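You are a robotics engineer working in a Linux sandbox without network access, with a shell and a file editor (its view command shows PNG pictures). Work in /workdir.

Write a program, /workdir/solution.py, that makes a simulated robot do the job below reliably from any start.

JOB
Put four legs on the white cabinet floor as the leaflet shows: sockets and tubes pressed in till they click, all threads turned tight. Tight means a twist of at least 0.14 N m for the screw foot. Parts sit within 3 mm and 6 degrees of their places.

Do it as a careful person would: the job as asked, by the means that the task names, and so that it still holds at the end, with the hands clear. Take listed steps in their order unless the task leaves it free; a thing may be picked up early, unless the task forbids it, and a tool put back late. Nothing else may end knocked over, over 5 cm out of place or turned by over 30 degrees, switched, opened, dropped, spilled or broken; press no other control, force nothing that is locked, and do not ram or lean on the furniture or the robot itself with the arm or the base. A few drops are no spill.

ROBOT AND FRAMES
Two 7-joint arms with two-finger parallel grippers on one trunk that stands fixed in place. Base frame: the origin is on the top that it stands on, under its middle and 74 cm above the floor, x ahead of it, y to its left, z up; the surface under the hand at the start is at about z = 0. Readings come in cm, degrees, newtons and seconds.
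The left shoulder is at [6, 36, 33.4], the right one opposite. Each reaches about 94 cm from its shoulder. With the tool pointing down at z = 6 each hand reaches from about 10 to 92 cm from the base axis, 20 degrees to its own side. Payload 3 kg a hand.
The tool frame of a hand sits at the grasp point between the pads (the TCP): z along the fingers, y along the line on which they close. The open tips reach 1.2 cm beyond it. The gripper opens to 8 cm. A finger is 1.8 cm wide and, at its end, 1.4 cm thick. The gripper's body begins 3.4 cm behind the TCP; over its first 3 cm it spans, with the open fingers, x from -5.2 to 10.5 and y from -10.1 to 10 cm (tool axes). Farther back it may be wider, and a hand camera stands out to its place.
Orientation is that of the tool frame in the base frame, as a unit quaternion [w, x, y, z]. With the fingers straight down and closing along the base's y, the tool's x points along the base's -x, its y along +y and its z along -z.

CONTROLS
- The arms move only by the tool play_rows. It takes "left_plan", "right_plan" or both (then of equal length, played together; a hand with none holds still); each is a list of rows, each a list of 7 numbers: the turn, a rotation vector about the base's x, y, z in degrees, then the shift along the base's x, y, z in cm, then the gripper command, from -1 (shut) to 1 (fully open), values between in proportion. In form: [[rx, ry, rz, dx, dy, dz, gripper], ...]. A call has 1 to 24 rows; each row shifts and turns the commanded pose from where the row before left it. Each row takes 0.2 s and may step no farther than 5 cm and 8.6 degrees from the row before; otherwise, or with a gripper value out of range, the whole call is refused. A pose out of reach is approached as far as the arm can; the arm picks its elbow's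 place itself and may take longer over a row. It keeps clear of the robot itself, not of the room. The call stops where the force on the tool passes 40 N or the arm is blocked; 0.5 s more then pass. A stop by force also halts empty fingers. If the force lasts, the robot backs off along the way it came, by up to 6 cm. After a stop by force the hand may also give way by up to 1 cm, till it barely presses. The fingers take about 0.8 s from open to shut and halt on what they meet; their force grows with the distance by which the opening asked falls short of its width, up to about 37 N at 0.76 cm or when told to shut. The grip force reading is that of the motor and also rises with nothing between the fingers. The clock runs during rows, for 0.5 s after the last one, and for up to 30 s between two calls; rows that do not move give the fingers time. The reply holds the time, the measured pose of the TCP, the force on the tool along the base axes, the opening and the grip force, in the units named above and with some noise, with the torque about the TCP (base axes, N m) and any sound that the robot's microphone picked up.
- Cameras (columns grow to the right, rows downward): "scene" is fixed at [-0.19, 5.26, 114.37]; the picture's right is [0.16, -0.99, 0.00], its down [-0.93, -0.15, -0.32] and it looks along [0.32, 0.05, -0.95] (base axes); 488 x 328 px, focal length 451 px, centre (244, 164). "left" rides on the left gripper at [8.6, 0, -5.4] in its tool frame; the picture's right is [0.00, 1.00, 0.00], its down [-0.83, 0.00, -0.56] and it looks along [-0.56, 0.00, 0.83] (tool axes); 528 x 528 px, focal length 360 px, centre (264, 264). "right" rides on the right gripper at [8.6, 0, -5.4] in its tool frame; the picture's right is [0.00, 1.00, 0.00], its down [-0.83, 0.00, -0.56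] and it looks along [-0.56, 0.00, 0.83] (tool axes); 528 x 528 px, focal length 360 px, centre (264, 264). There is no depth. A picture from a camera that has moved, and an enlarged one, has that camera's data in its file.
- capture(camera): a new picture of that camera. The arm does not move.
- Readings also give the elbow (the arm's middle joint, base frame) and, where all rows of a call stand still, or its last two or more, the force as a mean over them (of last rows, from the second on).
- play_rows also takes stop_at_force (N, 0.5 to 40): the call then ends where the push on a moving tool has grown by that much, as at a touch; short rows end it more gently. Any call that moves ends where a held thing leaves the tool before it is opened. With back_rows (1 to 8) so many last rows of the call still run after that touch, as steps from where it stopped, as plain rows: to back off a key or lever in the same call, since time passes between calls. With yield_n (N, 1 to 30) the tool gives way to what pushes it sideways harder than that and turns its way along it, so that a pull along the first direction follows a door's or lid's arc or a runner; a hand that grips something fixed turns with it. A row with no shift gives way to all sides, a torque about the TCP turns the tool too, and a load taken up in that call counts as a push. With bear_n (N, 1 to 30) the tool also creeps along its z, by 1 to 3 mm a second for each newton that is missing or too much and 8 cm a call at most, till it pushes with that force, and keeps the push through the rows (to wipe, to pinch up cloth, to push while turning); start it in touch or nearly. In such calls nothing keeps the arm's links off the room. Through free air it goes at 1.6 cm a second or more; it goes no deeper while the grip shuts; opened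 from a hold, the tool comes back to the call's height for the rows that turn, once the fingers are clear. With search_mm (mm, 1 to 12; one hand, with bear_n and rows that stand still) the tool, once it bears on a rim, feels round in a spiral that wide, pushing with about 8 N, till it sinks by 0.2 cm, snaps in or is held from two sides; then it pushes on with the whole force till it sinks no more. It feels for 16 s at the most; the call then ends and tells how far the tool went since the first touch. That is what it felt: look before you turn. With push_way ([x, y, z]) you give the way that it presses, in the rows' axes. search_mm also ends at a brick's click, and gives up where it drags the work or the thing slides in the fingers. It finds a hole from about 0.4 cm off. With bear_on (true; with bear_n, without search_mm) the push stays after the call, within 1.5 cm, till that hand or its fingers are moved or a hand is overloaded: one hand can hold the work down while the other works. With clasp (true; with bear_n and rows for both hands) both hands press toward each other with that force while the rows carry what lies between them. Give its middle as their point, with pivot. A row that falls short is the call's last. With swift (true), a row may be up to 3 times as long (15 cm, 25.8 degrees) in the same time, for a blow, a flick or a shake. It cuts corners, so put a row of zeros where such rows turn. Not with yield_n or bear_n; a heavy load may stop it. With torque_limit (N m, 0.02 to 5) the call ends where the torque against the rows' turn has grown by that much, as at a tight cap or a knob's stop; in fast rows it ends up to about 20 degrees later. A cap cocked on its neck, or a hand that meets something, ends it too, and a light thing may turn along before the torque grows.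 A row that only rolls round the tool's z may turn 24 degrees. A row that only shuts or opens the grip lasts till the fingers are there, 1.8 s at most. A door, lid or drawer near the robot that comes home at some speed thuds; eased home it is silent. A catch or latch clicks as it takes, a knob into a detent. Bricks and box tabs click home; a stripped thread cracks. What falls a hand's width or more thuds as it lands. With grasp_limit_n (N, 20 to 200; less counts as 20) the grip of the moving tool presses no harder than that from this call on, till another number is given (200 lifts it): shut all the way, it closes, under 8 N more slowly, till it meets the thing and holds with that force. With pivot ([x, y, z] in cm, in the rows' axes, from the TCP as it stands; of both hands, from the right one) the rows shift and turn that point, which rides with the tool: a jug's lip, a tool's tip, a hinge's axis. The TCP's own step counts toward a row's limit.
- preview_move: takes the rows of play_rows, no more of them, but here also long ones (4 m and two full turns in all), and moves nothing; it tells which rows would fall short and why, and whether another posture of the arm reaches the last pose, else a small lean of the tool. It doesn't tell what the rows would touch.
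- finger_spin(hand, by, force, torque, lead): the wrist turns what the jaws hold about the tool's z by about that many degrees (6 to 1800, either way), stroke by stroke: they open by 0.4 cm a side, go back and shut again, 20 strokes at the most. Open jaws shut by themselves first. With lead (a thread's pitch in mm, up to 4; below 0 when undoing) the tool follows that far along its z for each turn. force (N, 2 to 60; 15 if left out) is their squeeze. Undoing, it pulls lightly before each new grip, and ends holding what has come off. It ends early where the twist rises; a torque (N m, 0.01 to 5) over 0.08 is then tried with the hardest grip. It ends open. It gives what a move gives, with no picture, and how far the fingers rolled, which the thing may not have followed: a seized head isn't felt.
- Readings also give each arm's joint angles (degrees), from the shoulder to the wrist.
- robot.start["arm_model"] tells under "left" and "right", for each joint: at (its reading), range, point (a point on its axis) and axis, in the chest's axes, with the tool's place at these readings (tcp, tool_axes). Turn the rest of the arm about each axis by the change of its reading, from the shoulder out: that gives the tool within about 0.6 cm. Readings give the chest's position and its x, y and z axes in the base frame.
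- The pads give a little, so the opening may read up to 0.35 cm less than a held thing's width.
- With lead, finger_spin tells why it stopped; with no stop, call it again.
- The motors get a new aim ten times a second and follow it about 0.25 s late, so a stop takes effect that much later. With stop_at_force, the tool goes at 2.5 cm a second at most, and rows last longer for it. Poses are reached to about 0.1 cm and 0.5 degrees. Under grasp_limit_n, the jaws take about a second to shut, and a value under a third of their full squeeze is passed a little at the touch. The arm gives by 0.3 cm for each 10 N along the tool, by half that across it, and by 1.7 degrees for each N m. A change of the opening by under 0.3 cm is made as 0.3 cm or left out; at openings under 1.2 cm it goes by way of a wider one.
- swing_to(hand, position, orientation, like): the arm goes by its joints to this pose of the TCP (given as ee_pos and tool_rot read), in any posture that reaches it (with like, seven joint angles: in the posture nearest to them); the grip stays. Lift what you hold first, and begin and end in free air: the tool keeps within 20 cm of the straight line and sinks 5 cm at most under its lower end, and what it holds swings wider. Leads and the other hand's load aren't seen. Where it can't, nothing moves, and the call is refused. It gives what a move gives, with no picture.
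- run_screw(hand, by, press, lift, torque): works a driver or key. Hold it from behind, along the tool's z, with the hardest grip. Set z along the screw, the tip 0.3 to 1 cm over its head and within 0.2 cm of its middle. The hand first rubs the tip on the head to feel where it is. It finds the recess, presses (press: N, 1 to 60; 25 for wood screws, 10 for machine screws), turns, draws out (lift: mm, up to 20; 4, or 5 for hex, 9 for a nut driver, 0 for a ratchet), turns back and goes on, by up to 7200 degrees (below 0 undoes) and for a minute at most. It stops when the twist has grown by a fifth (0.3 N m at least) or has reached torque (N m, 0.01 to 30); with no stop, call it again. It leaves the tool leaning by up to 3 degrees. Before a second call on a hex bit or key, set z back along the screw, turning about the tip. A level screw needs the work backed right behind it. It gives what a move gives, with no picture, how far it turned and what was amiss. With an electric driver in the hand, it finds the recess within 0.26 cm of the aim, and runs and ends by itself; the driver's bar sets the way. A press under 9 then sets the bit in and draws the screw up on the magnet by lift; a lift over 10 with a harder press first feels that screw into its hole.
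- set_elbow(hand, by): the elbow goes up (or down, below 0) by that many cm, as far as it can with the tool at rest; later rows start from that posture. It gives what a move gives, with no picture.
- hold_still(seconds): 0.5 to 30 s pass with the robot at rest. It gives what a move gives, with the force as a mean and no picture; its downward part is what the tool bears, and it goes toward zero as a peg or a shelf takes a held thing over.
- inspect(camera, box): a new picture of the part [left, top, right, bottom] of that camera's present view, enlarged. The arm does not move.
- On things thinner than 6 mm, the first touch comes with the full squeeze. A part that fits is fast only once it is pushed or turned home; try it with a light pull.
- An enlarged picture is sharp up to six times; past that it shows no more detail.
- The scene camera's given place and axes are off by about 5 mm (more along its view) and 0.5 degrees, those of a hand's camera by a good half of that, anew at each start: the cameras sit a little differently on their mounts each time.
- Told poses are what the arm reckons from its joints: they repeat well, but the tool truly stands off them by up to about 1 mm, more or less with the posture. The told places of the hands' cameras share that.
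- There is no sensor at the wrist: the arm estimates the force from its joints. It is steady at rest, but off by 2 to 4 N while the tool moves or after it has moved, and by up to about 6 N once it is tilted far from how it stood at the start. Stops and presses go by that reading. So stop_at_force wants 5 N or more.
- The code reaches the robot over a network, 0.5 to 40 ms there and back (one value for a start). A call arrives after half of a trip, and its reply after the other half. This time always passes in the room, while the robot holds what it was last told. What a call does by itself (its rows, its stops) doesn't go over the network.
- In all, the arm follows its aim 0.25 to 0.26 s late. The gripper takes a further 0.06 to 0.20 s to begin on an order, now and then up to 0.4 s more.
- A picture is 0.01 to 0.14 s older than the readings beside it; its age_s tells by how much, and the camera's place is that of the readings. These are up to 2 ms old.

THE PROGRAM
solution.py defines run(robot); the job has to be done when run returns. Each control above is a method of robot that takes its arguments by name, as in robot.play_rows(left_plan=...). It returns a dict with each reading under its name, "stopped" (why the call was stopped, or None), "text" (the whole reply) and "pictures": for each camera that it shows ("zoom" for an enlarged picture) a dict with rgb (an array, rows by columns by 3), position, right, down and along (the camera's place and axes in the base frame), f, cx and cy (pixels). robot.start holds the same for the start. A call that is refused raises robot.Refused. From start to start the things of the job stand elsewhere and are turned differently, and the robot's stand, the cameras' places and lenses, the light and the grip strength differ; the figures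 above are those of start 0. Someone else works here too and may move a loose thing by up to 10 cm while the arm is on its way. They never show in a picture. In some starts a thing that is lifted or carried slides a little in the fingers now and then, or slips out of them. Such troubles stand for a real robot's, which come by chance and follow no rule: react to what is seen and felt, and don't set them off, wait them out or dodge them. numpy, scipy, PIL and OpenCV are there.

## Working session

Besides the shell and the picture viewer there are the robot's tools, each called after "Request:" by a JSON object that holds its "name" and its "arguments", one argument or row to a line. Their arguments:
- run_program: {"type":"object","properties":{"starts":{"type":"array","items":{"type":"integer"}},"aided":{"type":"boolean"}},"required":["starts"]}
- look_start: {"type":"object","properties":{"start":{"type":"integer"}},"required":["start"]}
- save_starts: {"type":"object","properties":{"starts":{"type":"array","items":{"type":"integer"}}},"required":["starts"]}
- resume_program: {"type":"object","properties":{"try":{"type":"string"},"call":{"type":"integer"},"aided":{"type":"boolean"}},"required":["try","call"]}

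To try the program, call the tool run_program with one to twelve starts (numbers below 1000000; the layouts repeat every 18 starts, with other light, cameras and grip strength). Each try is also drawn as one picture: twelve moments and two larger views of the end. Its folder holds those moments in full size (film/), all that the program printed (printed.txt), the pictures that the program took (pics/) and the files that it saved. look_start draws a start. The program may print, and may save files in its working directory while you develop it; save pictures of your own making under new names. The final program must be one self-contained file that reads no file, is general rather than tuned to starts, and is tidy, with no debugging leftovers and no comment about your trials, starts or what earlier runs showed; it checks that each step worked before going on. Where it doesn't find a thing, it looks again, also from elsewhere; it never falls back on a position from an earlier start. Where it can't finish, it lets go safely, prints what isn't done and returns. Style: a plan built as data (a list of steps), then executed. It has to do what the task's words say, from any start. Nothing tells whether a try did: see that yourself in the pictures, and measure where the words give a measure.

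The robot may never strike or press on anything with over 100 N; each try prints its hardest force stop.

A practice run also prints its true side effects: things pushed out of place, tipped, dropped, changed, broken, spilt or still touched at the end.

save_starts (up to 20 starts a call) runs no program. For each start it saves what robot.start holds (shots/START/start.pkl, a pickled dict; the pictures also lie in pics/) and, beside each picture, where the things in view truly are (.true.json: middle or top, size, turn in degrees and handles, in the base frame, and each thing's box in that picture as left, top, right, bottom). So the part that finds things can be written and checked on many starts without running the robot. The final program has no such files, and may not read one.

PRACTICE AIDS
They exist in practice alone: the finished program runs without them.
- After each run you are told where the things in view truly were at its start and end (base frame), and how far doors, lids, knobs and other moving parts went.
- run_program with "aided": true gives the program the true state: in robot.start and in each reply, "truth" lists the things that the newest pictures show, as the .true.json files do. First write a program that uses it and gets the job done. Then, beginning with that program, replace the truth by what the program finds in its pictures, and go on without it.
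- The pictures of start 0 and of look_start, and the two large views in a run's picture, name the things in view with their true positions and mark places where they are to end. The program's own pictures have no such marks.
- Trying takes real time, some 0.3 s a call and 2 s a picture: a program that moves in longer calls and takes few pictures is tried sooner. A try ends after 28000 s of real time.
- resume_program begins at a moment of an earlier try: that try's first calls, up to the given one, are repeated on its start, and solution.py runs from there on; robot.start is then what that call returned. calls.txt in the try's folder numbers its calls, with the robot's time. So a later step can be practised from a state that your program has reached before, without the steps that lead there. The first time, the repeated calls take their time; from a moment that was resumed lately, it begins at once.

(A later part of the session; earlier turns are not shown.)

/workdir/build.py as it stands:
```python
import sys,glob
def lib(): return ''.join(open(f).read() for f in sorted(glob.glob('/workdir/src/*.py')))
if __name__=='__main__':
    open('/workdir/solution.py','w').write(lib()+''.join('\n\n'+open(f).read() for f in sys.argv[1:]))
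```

```bash
cd /workdir && cat t_dry.py | head -70; export OMP_NUM_THREADS=1; (timeout 570 python t_dry.py 0 1 2 3 > a.txt 2>&1 &) ; timeout 570 python t_dry.py 5 4 6 7 > b.txt 2>&1; sleep 20; tail -n 40 a.txt b.txt | cut -c1-170
```

```text
import build; exec(build.lib()); exec(open('dev/data.py').read())
N=dict(hops=0,ease=0)
def swing(self,q):
    self.trail.append(self.joints); N['hops']+=1; setq(self,q); return True
def setq(a,q):
    a.joints=q; a.tool=a.chain.forward(q)[0]
    if a.load: a.load.pose=a.tool@a.hold
def move(self,goal,**k):
    if sys._getframe(1).f_code.co_name=='ease': N['ease']+=1
    path,miss=self.chain.follow(self.joints[None],goal[None]); setq(self,path[0,-1])
def open_to(self,wd): self.opening=wd
Arm.swing=swing; Arm.move=move; Arm.open_to=open_to
class V: pass
def take_view(space,arm): v=V(); v.eye=(arm.tool@CAMERA_MOUNT)[:3,3]; return v
def recognise(*a): return True
def look_at_load(*a): return 0
def check_in_place(*a): pass
def pick_up(space,g):
    a=g.arm; a.move(g.part.pose@g.tool); a.opening=g.width; a.load,a.hold=g.part,g.hold; a.move(shifted(a.tool,LIFT*UP))
    if g.cost>7 or not g.fitting: print('   ',g.part.kind.name,g.part.middle.round(),g.arm.name,gdesc(g),'' if g.fitting else 'ASIDE',flush=True)
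    N['cost']=N.get('cost',0)+g.cost
def put_in(space,arm,places):
    part=arm.load; t=carry(space,arm,places); arm.move(holding_at(arm,t,0)); draw_back(arm,arm.opening+LET_GO); part.pose=t; part.fitted=part.kind is not FOOT; return part
def fasten(space,part,places):
    a=stand_over(space,part,places); part.fitted=True; N['screw']=N.get('screw','')+a.name[0]
for i in sys.argv[1:]:
    path=DATA[int(i)]; w=world(path); print(i,path[-18:-9],w.floor[:2,3].round(),flush=True); t0=time.time(); N.clear(); N.update(hops=0,ease=0)
    try:
        for a in w.arms: n=len(sweep(w,a)); N['views']=N.get('views',0)+n
        for kind in KINDS:
            for leg in LEGS.values():
                for attempt in range(3):
                    try: fit_part(w,kind,leg,fasten); break
                    except Setback as e: print('   SETBACK',kind.name,leg,e); free_hands(w)
        for name,leg in LEGS.items(): look_closely(w,w.arms[int(leg[1]<0)],[p for p in w.parts if p.kind is TUBE and stands_in(homes(w,TUBE,leg),p)][0])
        withdraw(w)
    except Setback as e: print('   FAIL',e)
    print('   ',{k:round(v,1) if not isinstance(v,str) else v for k,v in N.items()},'%.0fs'%(time.time()-t0),flush=True)
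==> a.txt <==
0 0_start12 [34. 12.]
    socket [ 14. -20.   9.] right c11.2 z0.5 s1.7 p90 slant47 o5.2 ASIDE
    socket [ 60. -37.   9.] right c5.0 z1.4 s-0.0 p-60 slant44 o6.1 ASIDE
    tube [38. 41. 10.] left c11.1 z1.0 s0.5 p75 slant33 o4.4 
    tube [40. -7. 10.] right c11.0 z-3.2 s0.5 p90 slant1 o4.8 ASIDE
    {'hops': 140, 'ease': 0, 'views': 10, 'cost': np.float64(67.3), 'screw': 'llrl'} 58s
1 0_start13 [34.  2.]
    socket [ 21. -35.  11.] left c8.8 z1.8 s0.5 p-45 slant26 o6.1 ASIDE
    tube [42. 24. 11.] right c7.4 z3.1 s0.5 p75 slant33 o4.4 
    foot [31. 56.  9.] left c7.2 z-1.4 s-0.0 p-120 slant59 o4.2 ASIDE
    {'hops': 134, 'ease': 0, 'views': 10, 'cost': np.float64(49.3), 'screw': 'rllr'} 47s
2 0_start14 [34. 12.]
    tube [28. 69.  9.] left c10.9 z-3.2 s0.5 p120 slant41 o4.0 ASIDE
    {'hops': 128, 'ease': 0, 'views': 10, 'cost': np.float64(38.5), 'screw': 'llrl'} 44s
3 0_start15 [34. 12.]
    tube [34. 69.  9.] left c7.7 z2.0 s0.5 p75 slant33 o4.4 
    tube [ 40. -18.  10.] left c10.3 z2.0 s0.5 p90 slant1 o4.4 
    tube [44. 42. 10.] left c7.5 z-1.0 s0.0 p-90 slant180 o5.6 ASIDE
    {'hops': 125, 'ease': 0, 'views': 10, 'cost': np.float64(48.9), 'screw': 'llrl'} 44s

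==> b.txt <==
5 20_start2 [29.  2.]
    tube [ 38. -31.  10.] left c6.5 z-3.2 s0.0 p-90 slant178 o5.2 ASIDE
    tube [16. 48.  9.] left c11.6 z3.1 s0.5 p-45 slant122 o5.3 ASIDE
    tube [  2. -23.   9.] right c20.8 z2.0 s0.5 p90 slant30 o4.4 
    {'hops': 148, 'ease': 1, 'views': 10, 'cost': np.float64(72.6), 'screw': 'rlrr'} 101s
4 0_start17 [34. 12.]
    tube [34. -8. 10.] right c7.5 z1.0 s0.0 p90 slant2 o4.4 ASIDE
    foot [62. 45.  9.] left c7.5 z-1.4 s-0.0 p-120 slant60 o4.2 ASIDE
    {'hops': 132, 'ease': 0, 'views': 10, 'cost': np.float64(47.6), 'screw': 'llrl'} 42s
6 20_start7 [34. -8.]
Traceback (most recent call last):
  File "/workdir/t_dry.py", line 33, in <module>
    try: fit_part(w,kind,leg,fasten); break
         ~~~~~~~~^^^^^^^^^^^^^^^^^^^
  File "<string>", line 1971, in fit_part
  File "<string>", line 1781, in shove
  File "<string>", line 1611, in survey
  File "<string>", line 1604, in note_parts
  File "<string>", line 1245, in find_parts
  File "<string>", line 1195, in guesses
  File "<string>", line 1181, in carve
AttributeError: 'V' object has no attribute 'project'
```

```bash
cd /workdir && ls && wc -l src/*.py && cat t_dry.py
```

```text
a.txt
a2.txt
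b.txt
b2.txt
build.py
dev
ed.py
mkresume.py
mont.py
pics
runs
shots
show.sh
solution.py
src
src_bak024
src_bak027
start0
t.py
t2.py
t_all.sh
t_close.py
t_col.py
t_dims.py
t_dry.py
t_held.py
t_ins.py
t_kin.py
t_park.py
t_plan.py
t_reach.py
t_surv.py
tab.py
   180 src/a_geometry.py
    98 src/b_kit.py
   157 src/c_body.py
   342 src/d_arm.py
   224 src/e_sight.py
   256 src/f_parts.py
   249 src/g_grasps.py
   196 src/h_looking.py
   279 src/i_skills.py
    82 src/j_plan.py
  2063 total
import build; exec(build.lib()); exec(open('dev/data.py').read())
N=dict(hops=0,ease=0)
def swing(self,q):
    self.trail.append(self.joints); N['hops']+=1; setq(self,q); return True
def setq(a,q):
    a.joints=q; a.tool=a.chain.forward(q)[0]
    if a.load: a.load.pose=a.tool@a.hold
def move(self,goal,**k):
    if sys._getframe(1).f_code.co_name=='ease': N['ease']+=1
    path,miss=self.chain.follow(self.joints[None],goal[None]); setq(self,path[0,-1])
def open_to(self,wd): self.opening=wd
Arm.swing=swing; Arm.move=move; Arm.open_to=open_to
class V: pass
def take_view(space,arm): v=V(); v.eye=(arm.tool@CAMERA_MOUNT)[:3,3]; return v
def recognise(*a): return True
def look_at_load(*a): return 0
def check_in_place(*a): pass
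def pick_up(space,g):
    a=g.arm; a.move(g.part.pose@g.tool); a.opening=g.width; a.load,a.hold=g.part,g.hold; a.move(shifted(a.tool,LIFT*UP))
    if g.cost>7 or not g.fitting: print('   ',g.part.kind.name,g.part.middle.round(),g.arm.name,gdesc(g),'' if g.fitting else 'ASIDE',flush=True)
    N['cost']=N.get('cost',0)+g.cost
def put_in(space,arm,places):
    part=arm.load; t=carry(space,arm,places); arm.move(holding_at(arm,t,0)); draw_back(arm,arm.opening+LET_GO); part.pose=t; part.fitted=part.kind is not FOOT; return part
def fasten(space,part,places):
    a=stand_over(space,part,places); part.fitted=True; N['screw']=N.get('screw','')+a.name[0]
for i in sys.argv[1:]:
    path=DATA[int(i)]; w=world(path); print(i,path[-18:-9],w.floor[:2,3].round(),flush=True); t0=time.time(); N.clear(); N.update(hops=0,ease=0)
    try:
        for a in w.arms: n=len(sweep(w,a)); N['views']=N.get('views',0)+n
        for kind in KINDS:
            for leg in LEGS.values():
                for attempt in range(3):
                    try: fit_part(w,kind,leg,fasten); break
                    except Setback as e: print('   SETBACK',kind.name,leg,e); free_hands(w)
        for name,leg in LEGS.items(): look_closely(w,w.arms[int(leg[1]<0)],[p for p in w.parts if p.kind is TUBE and stands_in(homes(w,TUBE,leg),p)][0])
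        withdraw(w)
    except Setback as e: print('   FAIL',e)
    print('   ',{k:round(v,1) if not isinstance(v,str) else v for k,v in N.items()},'%.0fs'%(time.time()-t0),flush=True)
```

```bash
cd /workdir && cat src/a_geometry.py src/b_kit.py src/c_body.py
```

```text
"""Put four legs (socket, tube, screw foot) on the white cabinet floor.

The hand cameras find the floor by its holes and the loose parts by their outlines. Every
grasp and every path is planned against that picture of the table, and every step is checked
by sight, sound or touch before the next one begins.

Lengths are in cm and angles in degrees. A pose is a 4 x 4 matrix in the base frame.
"""
import functools
import itertools
from dataclasses import dataclass, field

import cv2
import numpy as np
from scipy.optimize import least_squares
from scipy.sparse.csgraph import dijkstra
from scipy.spatial.distance import cdist
from scipy.spatial.transform import Rotation


class Setback(Exception):
    """A step did not work out; it may be tried again after a fresh look."""


# --------------------------------------------------------------------------------------------
# Geometry
# --------------------------------------------------------------------------------------------

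X, Y, UP = np.eye(3)
TOOL_DOWN = np.diag([-1.0, 1.0, -1.0])


def unit(vectors):
    return vectors / np.maximum(np.linalg.norm(vectors, axis=-1, keepdims=True), 1e-9)


def turn(axis, degrees):
    """Rotation matrices about a unit axis, one for each angle."""
    angle = np.radians(degrees)[..., None, None]
    cross = np.cross(np.eye(3), axis)
    return np.eye(3) + np.sin(angle) * cross + (1 - np.cos(angle)) * (cross @ cross)


def pose(position=(0, 0, 0), rotation=np.eye(3)):
    position = np.asarray(position, float)
    result = np.zeros(np.broadcast_shapes(position.shape[:-1], rotation.shape[:-2]) + (4, 4))
    result[..., :3, :3], result[..., :3, 3], result[..., 3, 3] = rotation, position, 1
    return result


def nudge(six):
    """The pose given by a shift (cm) and a rotation vector (radians)."""
    return pose(six[:3], Rotation.from_rotvec(six[3:]).as_matrix())


def shifted(poses, shift):
    return pose(poses[..., :3, 3] + shift, poses[..., :3, :3])


def place_points(poses, points):
    return points @ np.swapaxes(poses[..., :3, :3], -1, -2) + poses[..., None, :3, 3]


def difference(start, end):
    """Shift (cm) and rotation vector (degrees) that lead from one pose to another."""
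    rotation = end[..., :3, :3] @ np.swapaxes(start[..., :3, :3], -1, -2)
    return (end[..., :3, 3] - start[..., :3, 3],
            Rotation.from_matrix(rotation).as_rotvec(degrees=True))


def angle_between(a, b):
    return np.degrees(np.arccos(np.clip(np.sum(unit(a) * unit(b), axis=-1), -1, 1)))


def tilt_of(poses):
    return angle_between(poses[..., :3, 2], UP)


def frame_from(first, second):
    """The rotation whose x is the first direction and whose y lies toward the second."""
    x = unit(first)
    z = unit(np.cross(x, second))
    return np.stack(np.broadcast_arrays(x, np.cross(z, x), z), axis=-1)


def tool_rotation(yaw=0.0, pitch=0.0, roll=0.0):
    """Fingers down, then leaning; at a positive pitch the camera's side of the hand is up."""
    return turn(UP, yaw) @ turn(X, roll) @ turn(Y, pitch) @ TOOL_DOWN


class Solid:
    """A box with rounded upright edges; fully rounded, it is a cylinder."""

    def __init__(self, where, half, rounding=0.0):
        self.pose, self.half, self.rounding = where, np.asarray(half, float), rounding
        reach = np.abs(where[:3, :3]) @ self.half
        self.low, self.high = where[:3, 3] - reach, where[:3, 3] + reach

    def moved(self, by):
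        return Solid(by @ self.pose, self.half, self.rounding)

    def distance(self, points):
        x, y, z = (np.abs((points - self.pose[:3, 3]) @ self.pose[:3, :3]) - self.half).T
        x, y = x + self.rounding, y + self.rounding
        side = (np.hypot(np.maximum(x, 0), np.maximum(y, 0))
                + np.minimum(np.maximum(x, y), 0) - self.rounding)
        return (np.hypot(np.maximum(side, 0), np.maximum(z, 0))
                + np.minimum(np.maximum(side, z), 0)).T

    def blocks(self, points, eye):
        """Whether the solid stands between each point and an eye."""
        start = self.pose[:3, :3].T @ (points - self.pose[:3, 3]).T
        way = self.pose[:3, :3].T @ (eye - points).T + 1e-9
        middles, spans = -start / way, np.abs((self.half[:, None] - 0.03) / way)
        enter, leave = (middles - spans).max(0, initial=0), (middles + spans).min(0, initial=1)
        nearest = np.clip(-np.sum(start[:2] * way[:2], 0) / np.sum(way[:2] ** 2, 0), enter, leave)
        radius = np.hypot(*self.half[:2] - self.rounding) + self.rounding - 0.03
        return (enter < leave) & (np.hypot(*start[:2] + nearest * way[:2]) < radius)

    def outline(self, spacing):
        """Points round the cross-section and their outward normals, in the solid's frame."""
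        inner = self.half[:2] - self.rounding
        count = max(2, round(self.rounding * np.pi / 2 / spacing))
        corner = (np.arange(count) + 0.5) * 90 / count
        points, normals = [], []
        for quarter, sign in enumerate(([1, 1], [-1, 1], [-1, -1], [1, -1])):
            arc = turn(UP, 90 * quarter + corner)[:, :2, 0]
            if self.rounding:
                points.append(inner * sign + self.rounding * arc)
                normals.append(arc)
            out, along = turn(UP, 90.0 * quarter)[:2, :2].T
            steps = int(np.ceil(2 * inner[1 - quarter % 2] / spacing))
            offsets = ((np.arange(steps) + 0.5) * 2 / max(steps, 1) - 1) * inner[1 - quarter % 2]
            points.append(out * self.half[:2] + offsets[:, None] * along)
            normals.append(np.tile(out, (steps, 1)))
        return [np.pad(np.concatenate(rows), ((0, 0), (0, 1))) for rows in (points, normals)]

    def rims(self, spacing=0.5):
        """Points round both end faces: enough to span the solid."""
        ring = (self.outline(spacing)[0] if self.rounding else
                np.array([[1, 1, 0], [1, -1, 0], [-1, 1, 0], [-1, -1, 0]]) * self.half)
        return place_points(self.pose, np.concatenate([ring + UP * self.half, ring - UP * self.half]))

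    def skin(self, spacing):
        """Points all over the surface of a plain box."""
        steps = [np.linspace(-1, 1, int(np.ceil(2 * h / spacing)) + 1) for h in self.half]
        grid = np.array(list(itertools.product(*steps)))
        return place_points(self.pose, grid[np.abs(grid).max(1) == 1] * self.half)


def box(xs, ys, zs, rounding=0.0):
    spans = np.array([xs, ys, zs], float)
    return Solid(pose(spans.mean(1)), np.abs(spans[:, 1] - spans[:, 0]) / 2, rounding)


def cylinder(radius, zs, x=0.0, y=0.0):
    return box((x - radius, x + radius), (y - radius, y + radius), zs, radius)


def clearance(solids, points, reach=4.0):
    """Distance of each point from the nearest solid, counted up to the reach."""
    flat = points.reshape(-1, 3)
    gaps = np.full(len(flat), float(reach))
    x, y, z = np.ascontiguousarray(flat.T)
    low, high = flat.min(0, initial=1e3) - reach, flat.max(0, initial=-1e3) + reach
    for solid in solids:
        if (solid.low > high).any() or (solid.high < low).any():
            continue
        (x0, y0, z0), (x1, y1, z1) = solid.low - reach, solid.high + reach
        near = np.flatnonzero((x > x0) & (x < x1) & (y > y0) & (y < y1) & (z > z0) & (z < z1))
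        gaps[near] = np.minimum(gaps[near], solid.distance(flat[near]))
    return gaps.reshape(points.shape[:-1])


def ball_gaps(points, centres, radii):
    """Distance of each point from the nearest of some balls."""
    squared = (np.sum(points ** 2, -1)[..., :, None] + np.sum(centres ** 2, -1)[..., None, :]
               - 2 * points @ np.swapaxes(centres, -1, -2))
    return (np.sqrt(np.maximum(squared, 0)) - radii).min(-1)



# --------------------------------------------------------------------------------------------
# The kit
# --------------------------------------------------------------------------------------------

EDGE_SPACING = 0.3


@dataclass(eq=False)
class Kind:
    """The shape of a part. Its origin is its middle; z points up once it is fitted."""
    name: str
    solids: list
    mouths: list = field(default_factory=list)      # (radius, z) of rims round its hollows
    bore: float = 0.0       # radius of a hole right through it
    ribs: list = field(default_factory=list)        # in the fingers' way, but hard to see
    grips: list = field(default_factory=list)       # (width, x, z, cost) where the pads may hold it
    pinches: list = field(default_factory=list)     # (width, z, radius) for holding it end to end
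    rests: tuple = ()       # tilts about its x at which it lies still on a flat top
    round: bool = True      # it fits at any turn about its z; else at two, half a turn apart
    seat: float = 0.0       # height of its middle over the floor's top when it is home
    entry: float = 0.0      # it meets the mouth of its place this far above home
    loose: float = 0.0      # and slides in without force until this far above home
    push: float = 0.0       # N with which the hand bears on it as it goes in

    def __post_init__(self):
        self.points = np.concatenate([solid.rims(1.0) for solid in self.solids])
        self.edges = [edges_of(solid) for solid in self.solids]
        self.edges += [edges_of(cylinder(radius, (z - 0.01, z)))[:, -1:] for radius, z in self.mouths]


def edges_of(solid):
    """Rings round a solid from end to end, as points and the normals of its side there."""
    ring, normals = solid.outline(EDGE_SPACING)
    heights = np.linspace(-1, 1, int(2 * solid.half[2] / EDGE_SPACING) + 2) * solid.half[2]
    order = np.argsort(np.arctan2(ring[:, 1], ring[:, 0]))
    points = ring[order] + heights[:, None, None] * UP + solid.pose[:3, 3]
    return np.stack(np.broadcast_arrays(points, normals[order]))


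def socket_rib(angle):
    slope = pose((2.2, 0, 0), turn(Y, 50.0))
    return box((-1.1, 1.1), (-0.15, 0.15), (-0.4, 0.4)).moved(pose(rotation=turn(UP, angle)) @ slope)


SOCKET = Kind('socket',
              [box((-4.16, 4.16), (-2.65, 2.65), (-1.05, -0.59), 0.8), cylinder(1.95, (-0.59, 2.0)),
               cylinder(0.46, (-2.07, -1.07), x=3.2), cylinder(0.46, (-2.07, -1.07), x=-3.2)],
              mouths=[(1.5, 2.0)], ribs=[socket_rib(a) for a in (25.0, -25.0, 155.0, -155.0)],
              grips=[(3.9, 0, 0.9, 0), (3.9, 0, 1.4, 0.4), (3.9, 0, 1.8, 1.5),
                     (5.3, 0, -0.8, 2), (0.9, 3.2, -2.25, 3), (0.9, -3.2, -2.25, 3)],
              pinches=[(3.05, 0.5, 1.7)], rests=(0, 25, 104, 180), round=False,
              seat=1.07, entry=1.0, loose=0.12, push=30)
TUBE = Kind('tube', [cylinder(1.72, (-1.92, 4.05)), cylinder(1.5, (-4.04, -1.92))],
            mouths=[(1.08, 4.06), (1.0, -4.0)], bore=1.08,
            grips=[(3.4, 0, z, abs(z - 1) / 5) for z in (-1, 0, 1, 2, 3.1)] + [(3.0, 0, -3.2, 1)],
            rests=(0, 90, 180), seat=5.0, entry=2.25, loose=0.12, push=30)
FOOT = Kind('foot', [cylinder(2.52, (0.86, 2.25)), cylinder(1.02, (-2.21, 0.86))],
            mouths=[(2.0, 2.26)], grips=[(5.1, 0, 1.5, 0), (2.0, 0, -0.7, 0.3), (2.0, 0, -1.4, 0.8)],
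            rests=(0, 64, 90, 180), seat=8.42, entry=3.0, loose=1.2, push=9)
KINDS = (SOCKET, TUBE, FOOT)
THREAD_PITCH = 0.3
TIGHTENING_TORQUE = 0.35    # N m: over the 0.14 asked for by more than the reading's doubt

LEAFLET = Kind('leaflet', [
    box((-0.1, 0.1), (-21, 21), (-28.2, 0)).moved(pose((0, 0, 26.5), turn(Y, lean)))
    for lean in (20.0, -20.0)] + [box((-9.7, 9.7), (-21, 21), (-0.1, 0.2))])

# The floor's frame has its origin in the middle of its top face.
FLOOR_HEIGHT = 3.3
LEGS = {'far right': np.array([7.5, -11.5, 0]), 'far left': np.array([7.5, 11.5, 0]),
        'near left': np.array([-7.5, 11.5, 0]), 'near right': np.array([-7.5, -11.5, 0])}
LEG_PLACES = np.array(list(LEGS.values()))
HOLES = np.concatenate([LEG_PLACES - 3.2 * X, LEG_PLACES + 3.2 * X])
HOLE_RADIUS = 0.48
FLOOR = box((-13.2, 13.2), (-16.5, 16.5), (-9, 0))
BOARD = box((-14.7, 18.3), (-43, 43), (-9, -1.8))
HOLDERS = [box((x - length / 2, x + length / 2), (y - width / 2, y + width / 2), (-1.8, top))
           for x, length, width, top in ((-5.7, 9, 4.2, -0.5), (4.3, 4.6, 4.6, -0.6), (13, 4.2, 4.2, 0.2))
           for y in (-35, -24.5, 24.5, 35)]
BRACKETS = [box((x * 10.2, x * 14.2), (y * 13.5, y * 17.5), (-1.8, -0.7))
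            for x in (-1, 1) for y in (-1, 1)]


@dataclass(eq=False)
class Part:
    kind: Kind
    pose: np.ndarray
    fitted: bool = False    # it stands in its place on the floor
    quality: float = 0.0    # how well the pictures bear out its pose

    @property
    def middle(self):
        return self.pose[:3, 3]

    def solids(self):
        return [solid.moved(self.pose) for solid in self.kind.solids + self.kind.ribs]

# --------------------------------------------------------------------------------------------
# The robot's body
# --------------------------------------------------------------------------------------------

TABLE = box((-200, 200), (-200, 200), (-50, 0))
CAMERA_POST = [cylinder(4.8, (0, 10)), box((-16, 2), (-3, 3), (0, 60)),
               box((-16, 12), (-8, 8), (60, 130))]
CAMERA_MOUNT = pose((8.6, 0, -5.4), np.array([Y, unit(np.array([-0.827, 0, -0.562])),
                                              unit(np.array([-0.562, 0, 0.827]))]).T)
PALM = np.concatenate([
    box((-2.1, 2.1), (-10.1, 10.1), (-11, -3.4)).skin(2.3),
    box((-5.2, -2.9), (-1.7, 1.7), (-8.3, -4.5)).skin(2.0),
    box((-1.5, 1.5), (-1.2, 1.2), (-2.4, 0)).moved(CAMERA_MOUNT).skin(1.6),
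    np.linspace((3, 0, -9), (8, 0, -7), 4)])
FINGERTIP = np.array([(x * (0.9 if z < 1.1 else 0.55), y, z) for x in (-1, -0.5, 0, 0.5, 1)
                      for y in (0, 0.7, 1.4) for z in (1.2, 0.85, 0.15, -0.6)])
FINGER_SHANK = np.array([(x, y, z) for x in (-1.1, 0, 1.1) for y, z in (
    (1.8, -1.4), (2.4, -2.4), (2.4, -3.3), (1.1, -1.5), (0.9, -2.4))])
HAND_OUTLINE = np.concatenate([PALM[::3], np.linspace((0, -5.4, 1), (0, 5.4, 1), 5)])
HAND_BALLS = np.array([(0, y, -7, 4.2) for y in np.linspace(-7.5, 7.5, 5)]
                      + [(0, y, -1, 2.6) for y in np.linspace(-4.5, 4.5, 4)]
                      + [(-3.5, 0, -6.4, 3), (5, 0, -8, 2.5), (9.2, 0, -6.6, 2.5)])
PAD_MIDDLE = 0.3            # how far the pads' middle lies beyond the TCP
EMPTY_OPENING = 0.4         # no part is as thin as this


def finger_solids(opening):
    return [solid for side in (-1, 1) for solid in (
        box((-0.95, 0.95), side * (opening / 2 + np.array([0, 1.5])), (-0.7, 1.25)),
        box((-1.15, 1.15), side * (opening / 2 + np.array([0.6, 2.0])), (-1.6, -0.6)),
        box((-1.2, 1.2), side * (opening / 2 + np.array([0.9, 2.6])), (-3.5, -1.6)))]


def finger_points(opening):
    """Points on both fingers in the tool frame, for one opening or for many."""
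    finger = np.concatenate([FINGERTIP, FINGER_SHANK]) + np.multiply.outer(opening, Y / 2)[..., None, :]
    return np.concatenate([finger, finger * [1, -1, 1]], axis=-2)


def base_solids(shoulder):
    """The fixed foot of an arm."""
    solids = [cylinder(7.5, (0, 6)), cylinder(6.6, (6, 14)), box((-15.5, 1), (-9.6, 9.6), (0, 1.5)),
              box((-15.5, 0), (-8.4, 8.4), (0, 5)), box((-15.5, 0), (-7.2, 7.2), (0, 11))]
    return [solid.moved(pose(shoulder * [1, 1, 0])) for solid in solids]


class Chain:
    """Kinematics and bulk of one arm."""

    # Its balls: up to the elbow, up to the wrist, from the shoulder on, from the wrist on.
    TRUNK, LIMB, MOVING, WRIST = slice(17), slice(26), slice(8, None), slice(26, None)

    def __init__(self, model, chest):
        self.low, self.high = np.array(model['range']).T
        self.axes, self.points = unit(np.array(model['axis'])), np.array(model['point']) + chest
        rotation = Rotation.from_matrix(np.array(model['tool_axes']).T).as_matrix()
        self.tool = pose(np.array(model['tcp']) + chest, rotation)
        self.tool, self.points, axes = self.forward(-np.array(model['at']))
        self.axes = np.round(axes)
        self.shoulder = self.points[1]
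        self.side = np.sign(self.shoulder[1])

    def forward(self, joints):
        """The tool's pose, and a point on each joint's axis with that axis."""
        rotation, shift, points, axes = np.eye(3), np.zeros(joints.shape[:-1] + (3,)), [], []
        for index, (point, axis) in enumerate(zip(self.points, self.axes)):
            points.append(rotation @ point + shift)
            rotation = rotation @ turn(axis, joints[..., index])
            axes.append(rotation @ axis)
            shift = points[-1] - rotation @ point
        return pose(shift, rotation) @ self.tool, np.stack(points, -2), np.stack(axes, -2)

    def margin(self, joints):
        return np.minimum(joints - self.low, self.high - joints)

    def postures(self, tools, step=8.0, least_margin=5.0):
        """Joint angles that reach each tool pose, and the index of the pose that each reaches.

        With the last joint given, the wrist's place fixes the elbow's angle, and the forearm
        has to stand at a right angle to the sixth axis: that leaves four closed-form answers.
        """
        spins = np.arange(self.low[6] + least_margin + 1, self.high[6] - least_margin, step)
        which, last = (grid.ravel() for grid in np.meshgrid(np.arange(len(tools)), spins))
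        hand = tools[which] @ np.linalg.inv(self.tool)
        link6 = hand[:, :3, :3] @ turn(self.axes[6], -last)
        flange = place_points(hand, self.points[6:])[:, 0]
        span = flange + link6 @ (self.points[5] - self.points[6]) - self.shoulder
        upper, lower = self.points[3] - self.shoulder, self.points[5] - self.points[3]
        cosine = ((np.sum(span ** 2, 1) - upper @ upper - lower @ lower)
                  / (2 * np.linalg.norm(upper) * np.linalg.norm(lower)))
        elbow = np.degrees(np.arccos(np.clip(cosine, -1, 1))) + angle_between(upper, lower)
        bend = turn(self.axes[3], elbow)
        rest_span, rest_forearm = upper + bend @ lower, bend @ UP
        sixth = link6 @ self.axes[5]
        frame = frame_from(span, sixth)
        along = np.sum(unit(rest_span) * rest_forearm, 1)
        across = -along * np.sum(sixth * frame[..., 0], 1) / np.sum(sixth * frame[..., 1], 1)
        aside = 1 - along ** 2 - across ** 2
        found = []
        for sign, lean in itertools.product((1, -1), repeat=2):
            local = np.stack([along, across, sign * np.sqrt(np.maximum(aside, 0))], 1)
            forearm = np.einsum('nij,nj->ni', frame, local)
            arm = frame_from(span, forearm) @ np.swapaxes(frame_from(rest_span, rest_forearm), 1, 2)
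            wrist = np.swapaxes(arm @ bend, 1, 2) @ link6
            joints = np.degrees(np.stack([
                np.arctan2(lean * arm[:, 1, 2], lean * arm[:, 0, 2]),
                lean * np.arccos(np.clip(arm[:, 2, 2], -1, 1)),
                np.arctan2(lean * arm[:, 2, 1], -lean * arm[:, 2, 0]), np.zeros(len(arm)),
                np.arctan2(-wrist[:, 0, 1], wrist[:, 1, 1]),
                np.arctan2(-wrist[:, 2, 0], wrist[:, 2, 2]), np.zeros(len(arm))], 1)) * self.axes.sum(1)
            joints[:, 3], joints[:, 6] = elbow, last
            good = (np.abs(cosine) < 1) & (aside > 0) & (self.margin(joints).min(1) > least_margin)
            found.append((joints[good], which[good]))
        return [np.concatenate(column) for column in zip(*found)]

    def jacobian(self, joints):
        tool, points, axes = self.forward(joints)
        levers = np.cross(axes, tool[..., None, :3, 3] - points) / 40
        return tool, np.swapaxes(np.concatenate([levers, axes], -1), -1, -2)

    def follow(self, joints, goals, steps=6):
        """The postures that straight rows lead through, and how far they end from the goals."""
        start = self.forward(joints)[0]
        shift, rotation = difference(start, goals)
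        path = []
        for share in np.minimum(np.arange(1, steps + 2) / steps, 1):
            turned = Rotation.from_rotvec(share * rotation, degrees=True).as_matrix()
            tool, jacobian = self.jacobian(joints)
            to_go = difference(tool, pose(start[:, :3, 3] + share * shift, turned @ start[:, :3, :3]))
            error = np.concatenate([to_go[0] / 40, np.radians(to_go[1])], 1)[..., None]
            flipped = np.swapaxes(jacobian, 1, 2)
            change = flipped @ np.linalg.solve(jacobian @ flipped + 1e-4 * np.eye(6), error)
            joints = joints + np.degrees(change[..., 0])
            path.append(joints)
        return np.stack(path, 1), np.linalg.norm(difference(self.forward(joints)[0], goals)[0], axis=1)

    def balls(self, joints):
        """The tool's pose, and centres and radii of balls that cover the links."""
        tool, points, axes = self.forward(joints)
        shoulder, upper_end, elbow, wrist = (points[..., i, :] for i in (1, 2, 3, 5))
        forearm = axes[..., 4, :] * self.axes[4, 2]
        plate = -self.side * axes[..., 5, :] * self.axes[5, 1]
        tcp, sideways, ahead = (tool[..., :3, i] for i in (3, 1, 2))
        links = [
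            (shoulder - 18 * UP, shoulder - 5 * UP, 5.8, 4),
            (shoulder - 7 * axes[..., 1, :], shoulder + 7 * axes[..., 1, :], 6.2, 4),
            (0.8 * shoulder + 0.2 * upper_end, 0.25 * shoulder + 0.75 * upper_end, 6.3, 5),
            (elbow - 5.5 * axes[..., 3, :], elbow + 5.5 * axes[..., 3, :], 6.2, 4),
            (wrist - 33 * forearm, wrist - 22 * forearm, 6.2, 3),
            (wrist - 19 * forearm + 3 * plate, wrist - 4 * forearm + 8 * plate, 5.0, 6),
            (wrist - plate, wrist + 7.5 * plate, 5.6, 3),
            (tcp - 24.5 * ahead, tcp - 13 * ahead, 4.9, 4),
            (tcp - 12.5 * ahead - 7.5 * sideways, tcp - 12.5 * ahead + 7.5 * sideways, 2.4, 6)]
        centres = np.concatenate([np.linspace(a, b, count, axis=-2) for a, b, _, count in links], -2)
        return tool, centres, np.repeat([link[2] for link in links], [link[3] for link in links])
```

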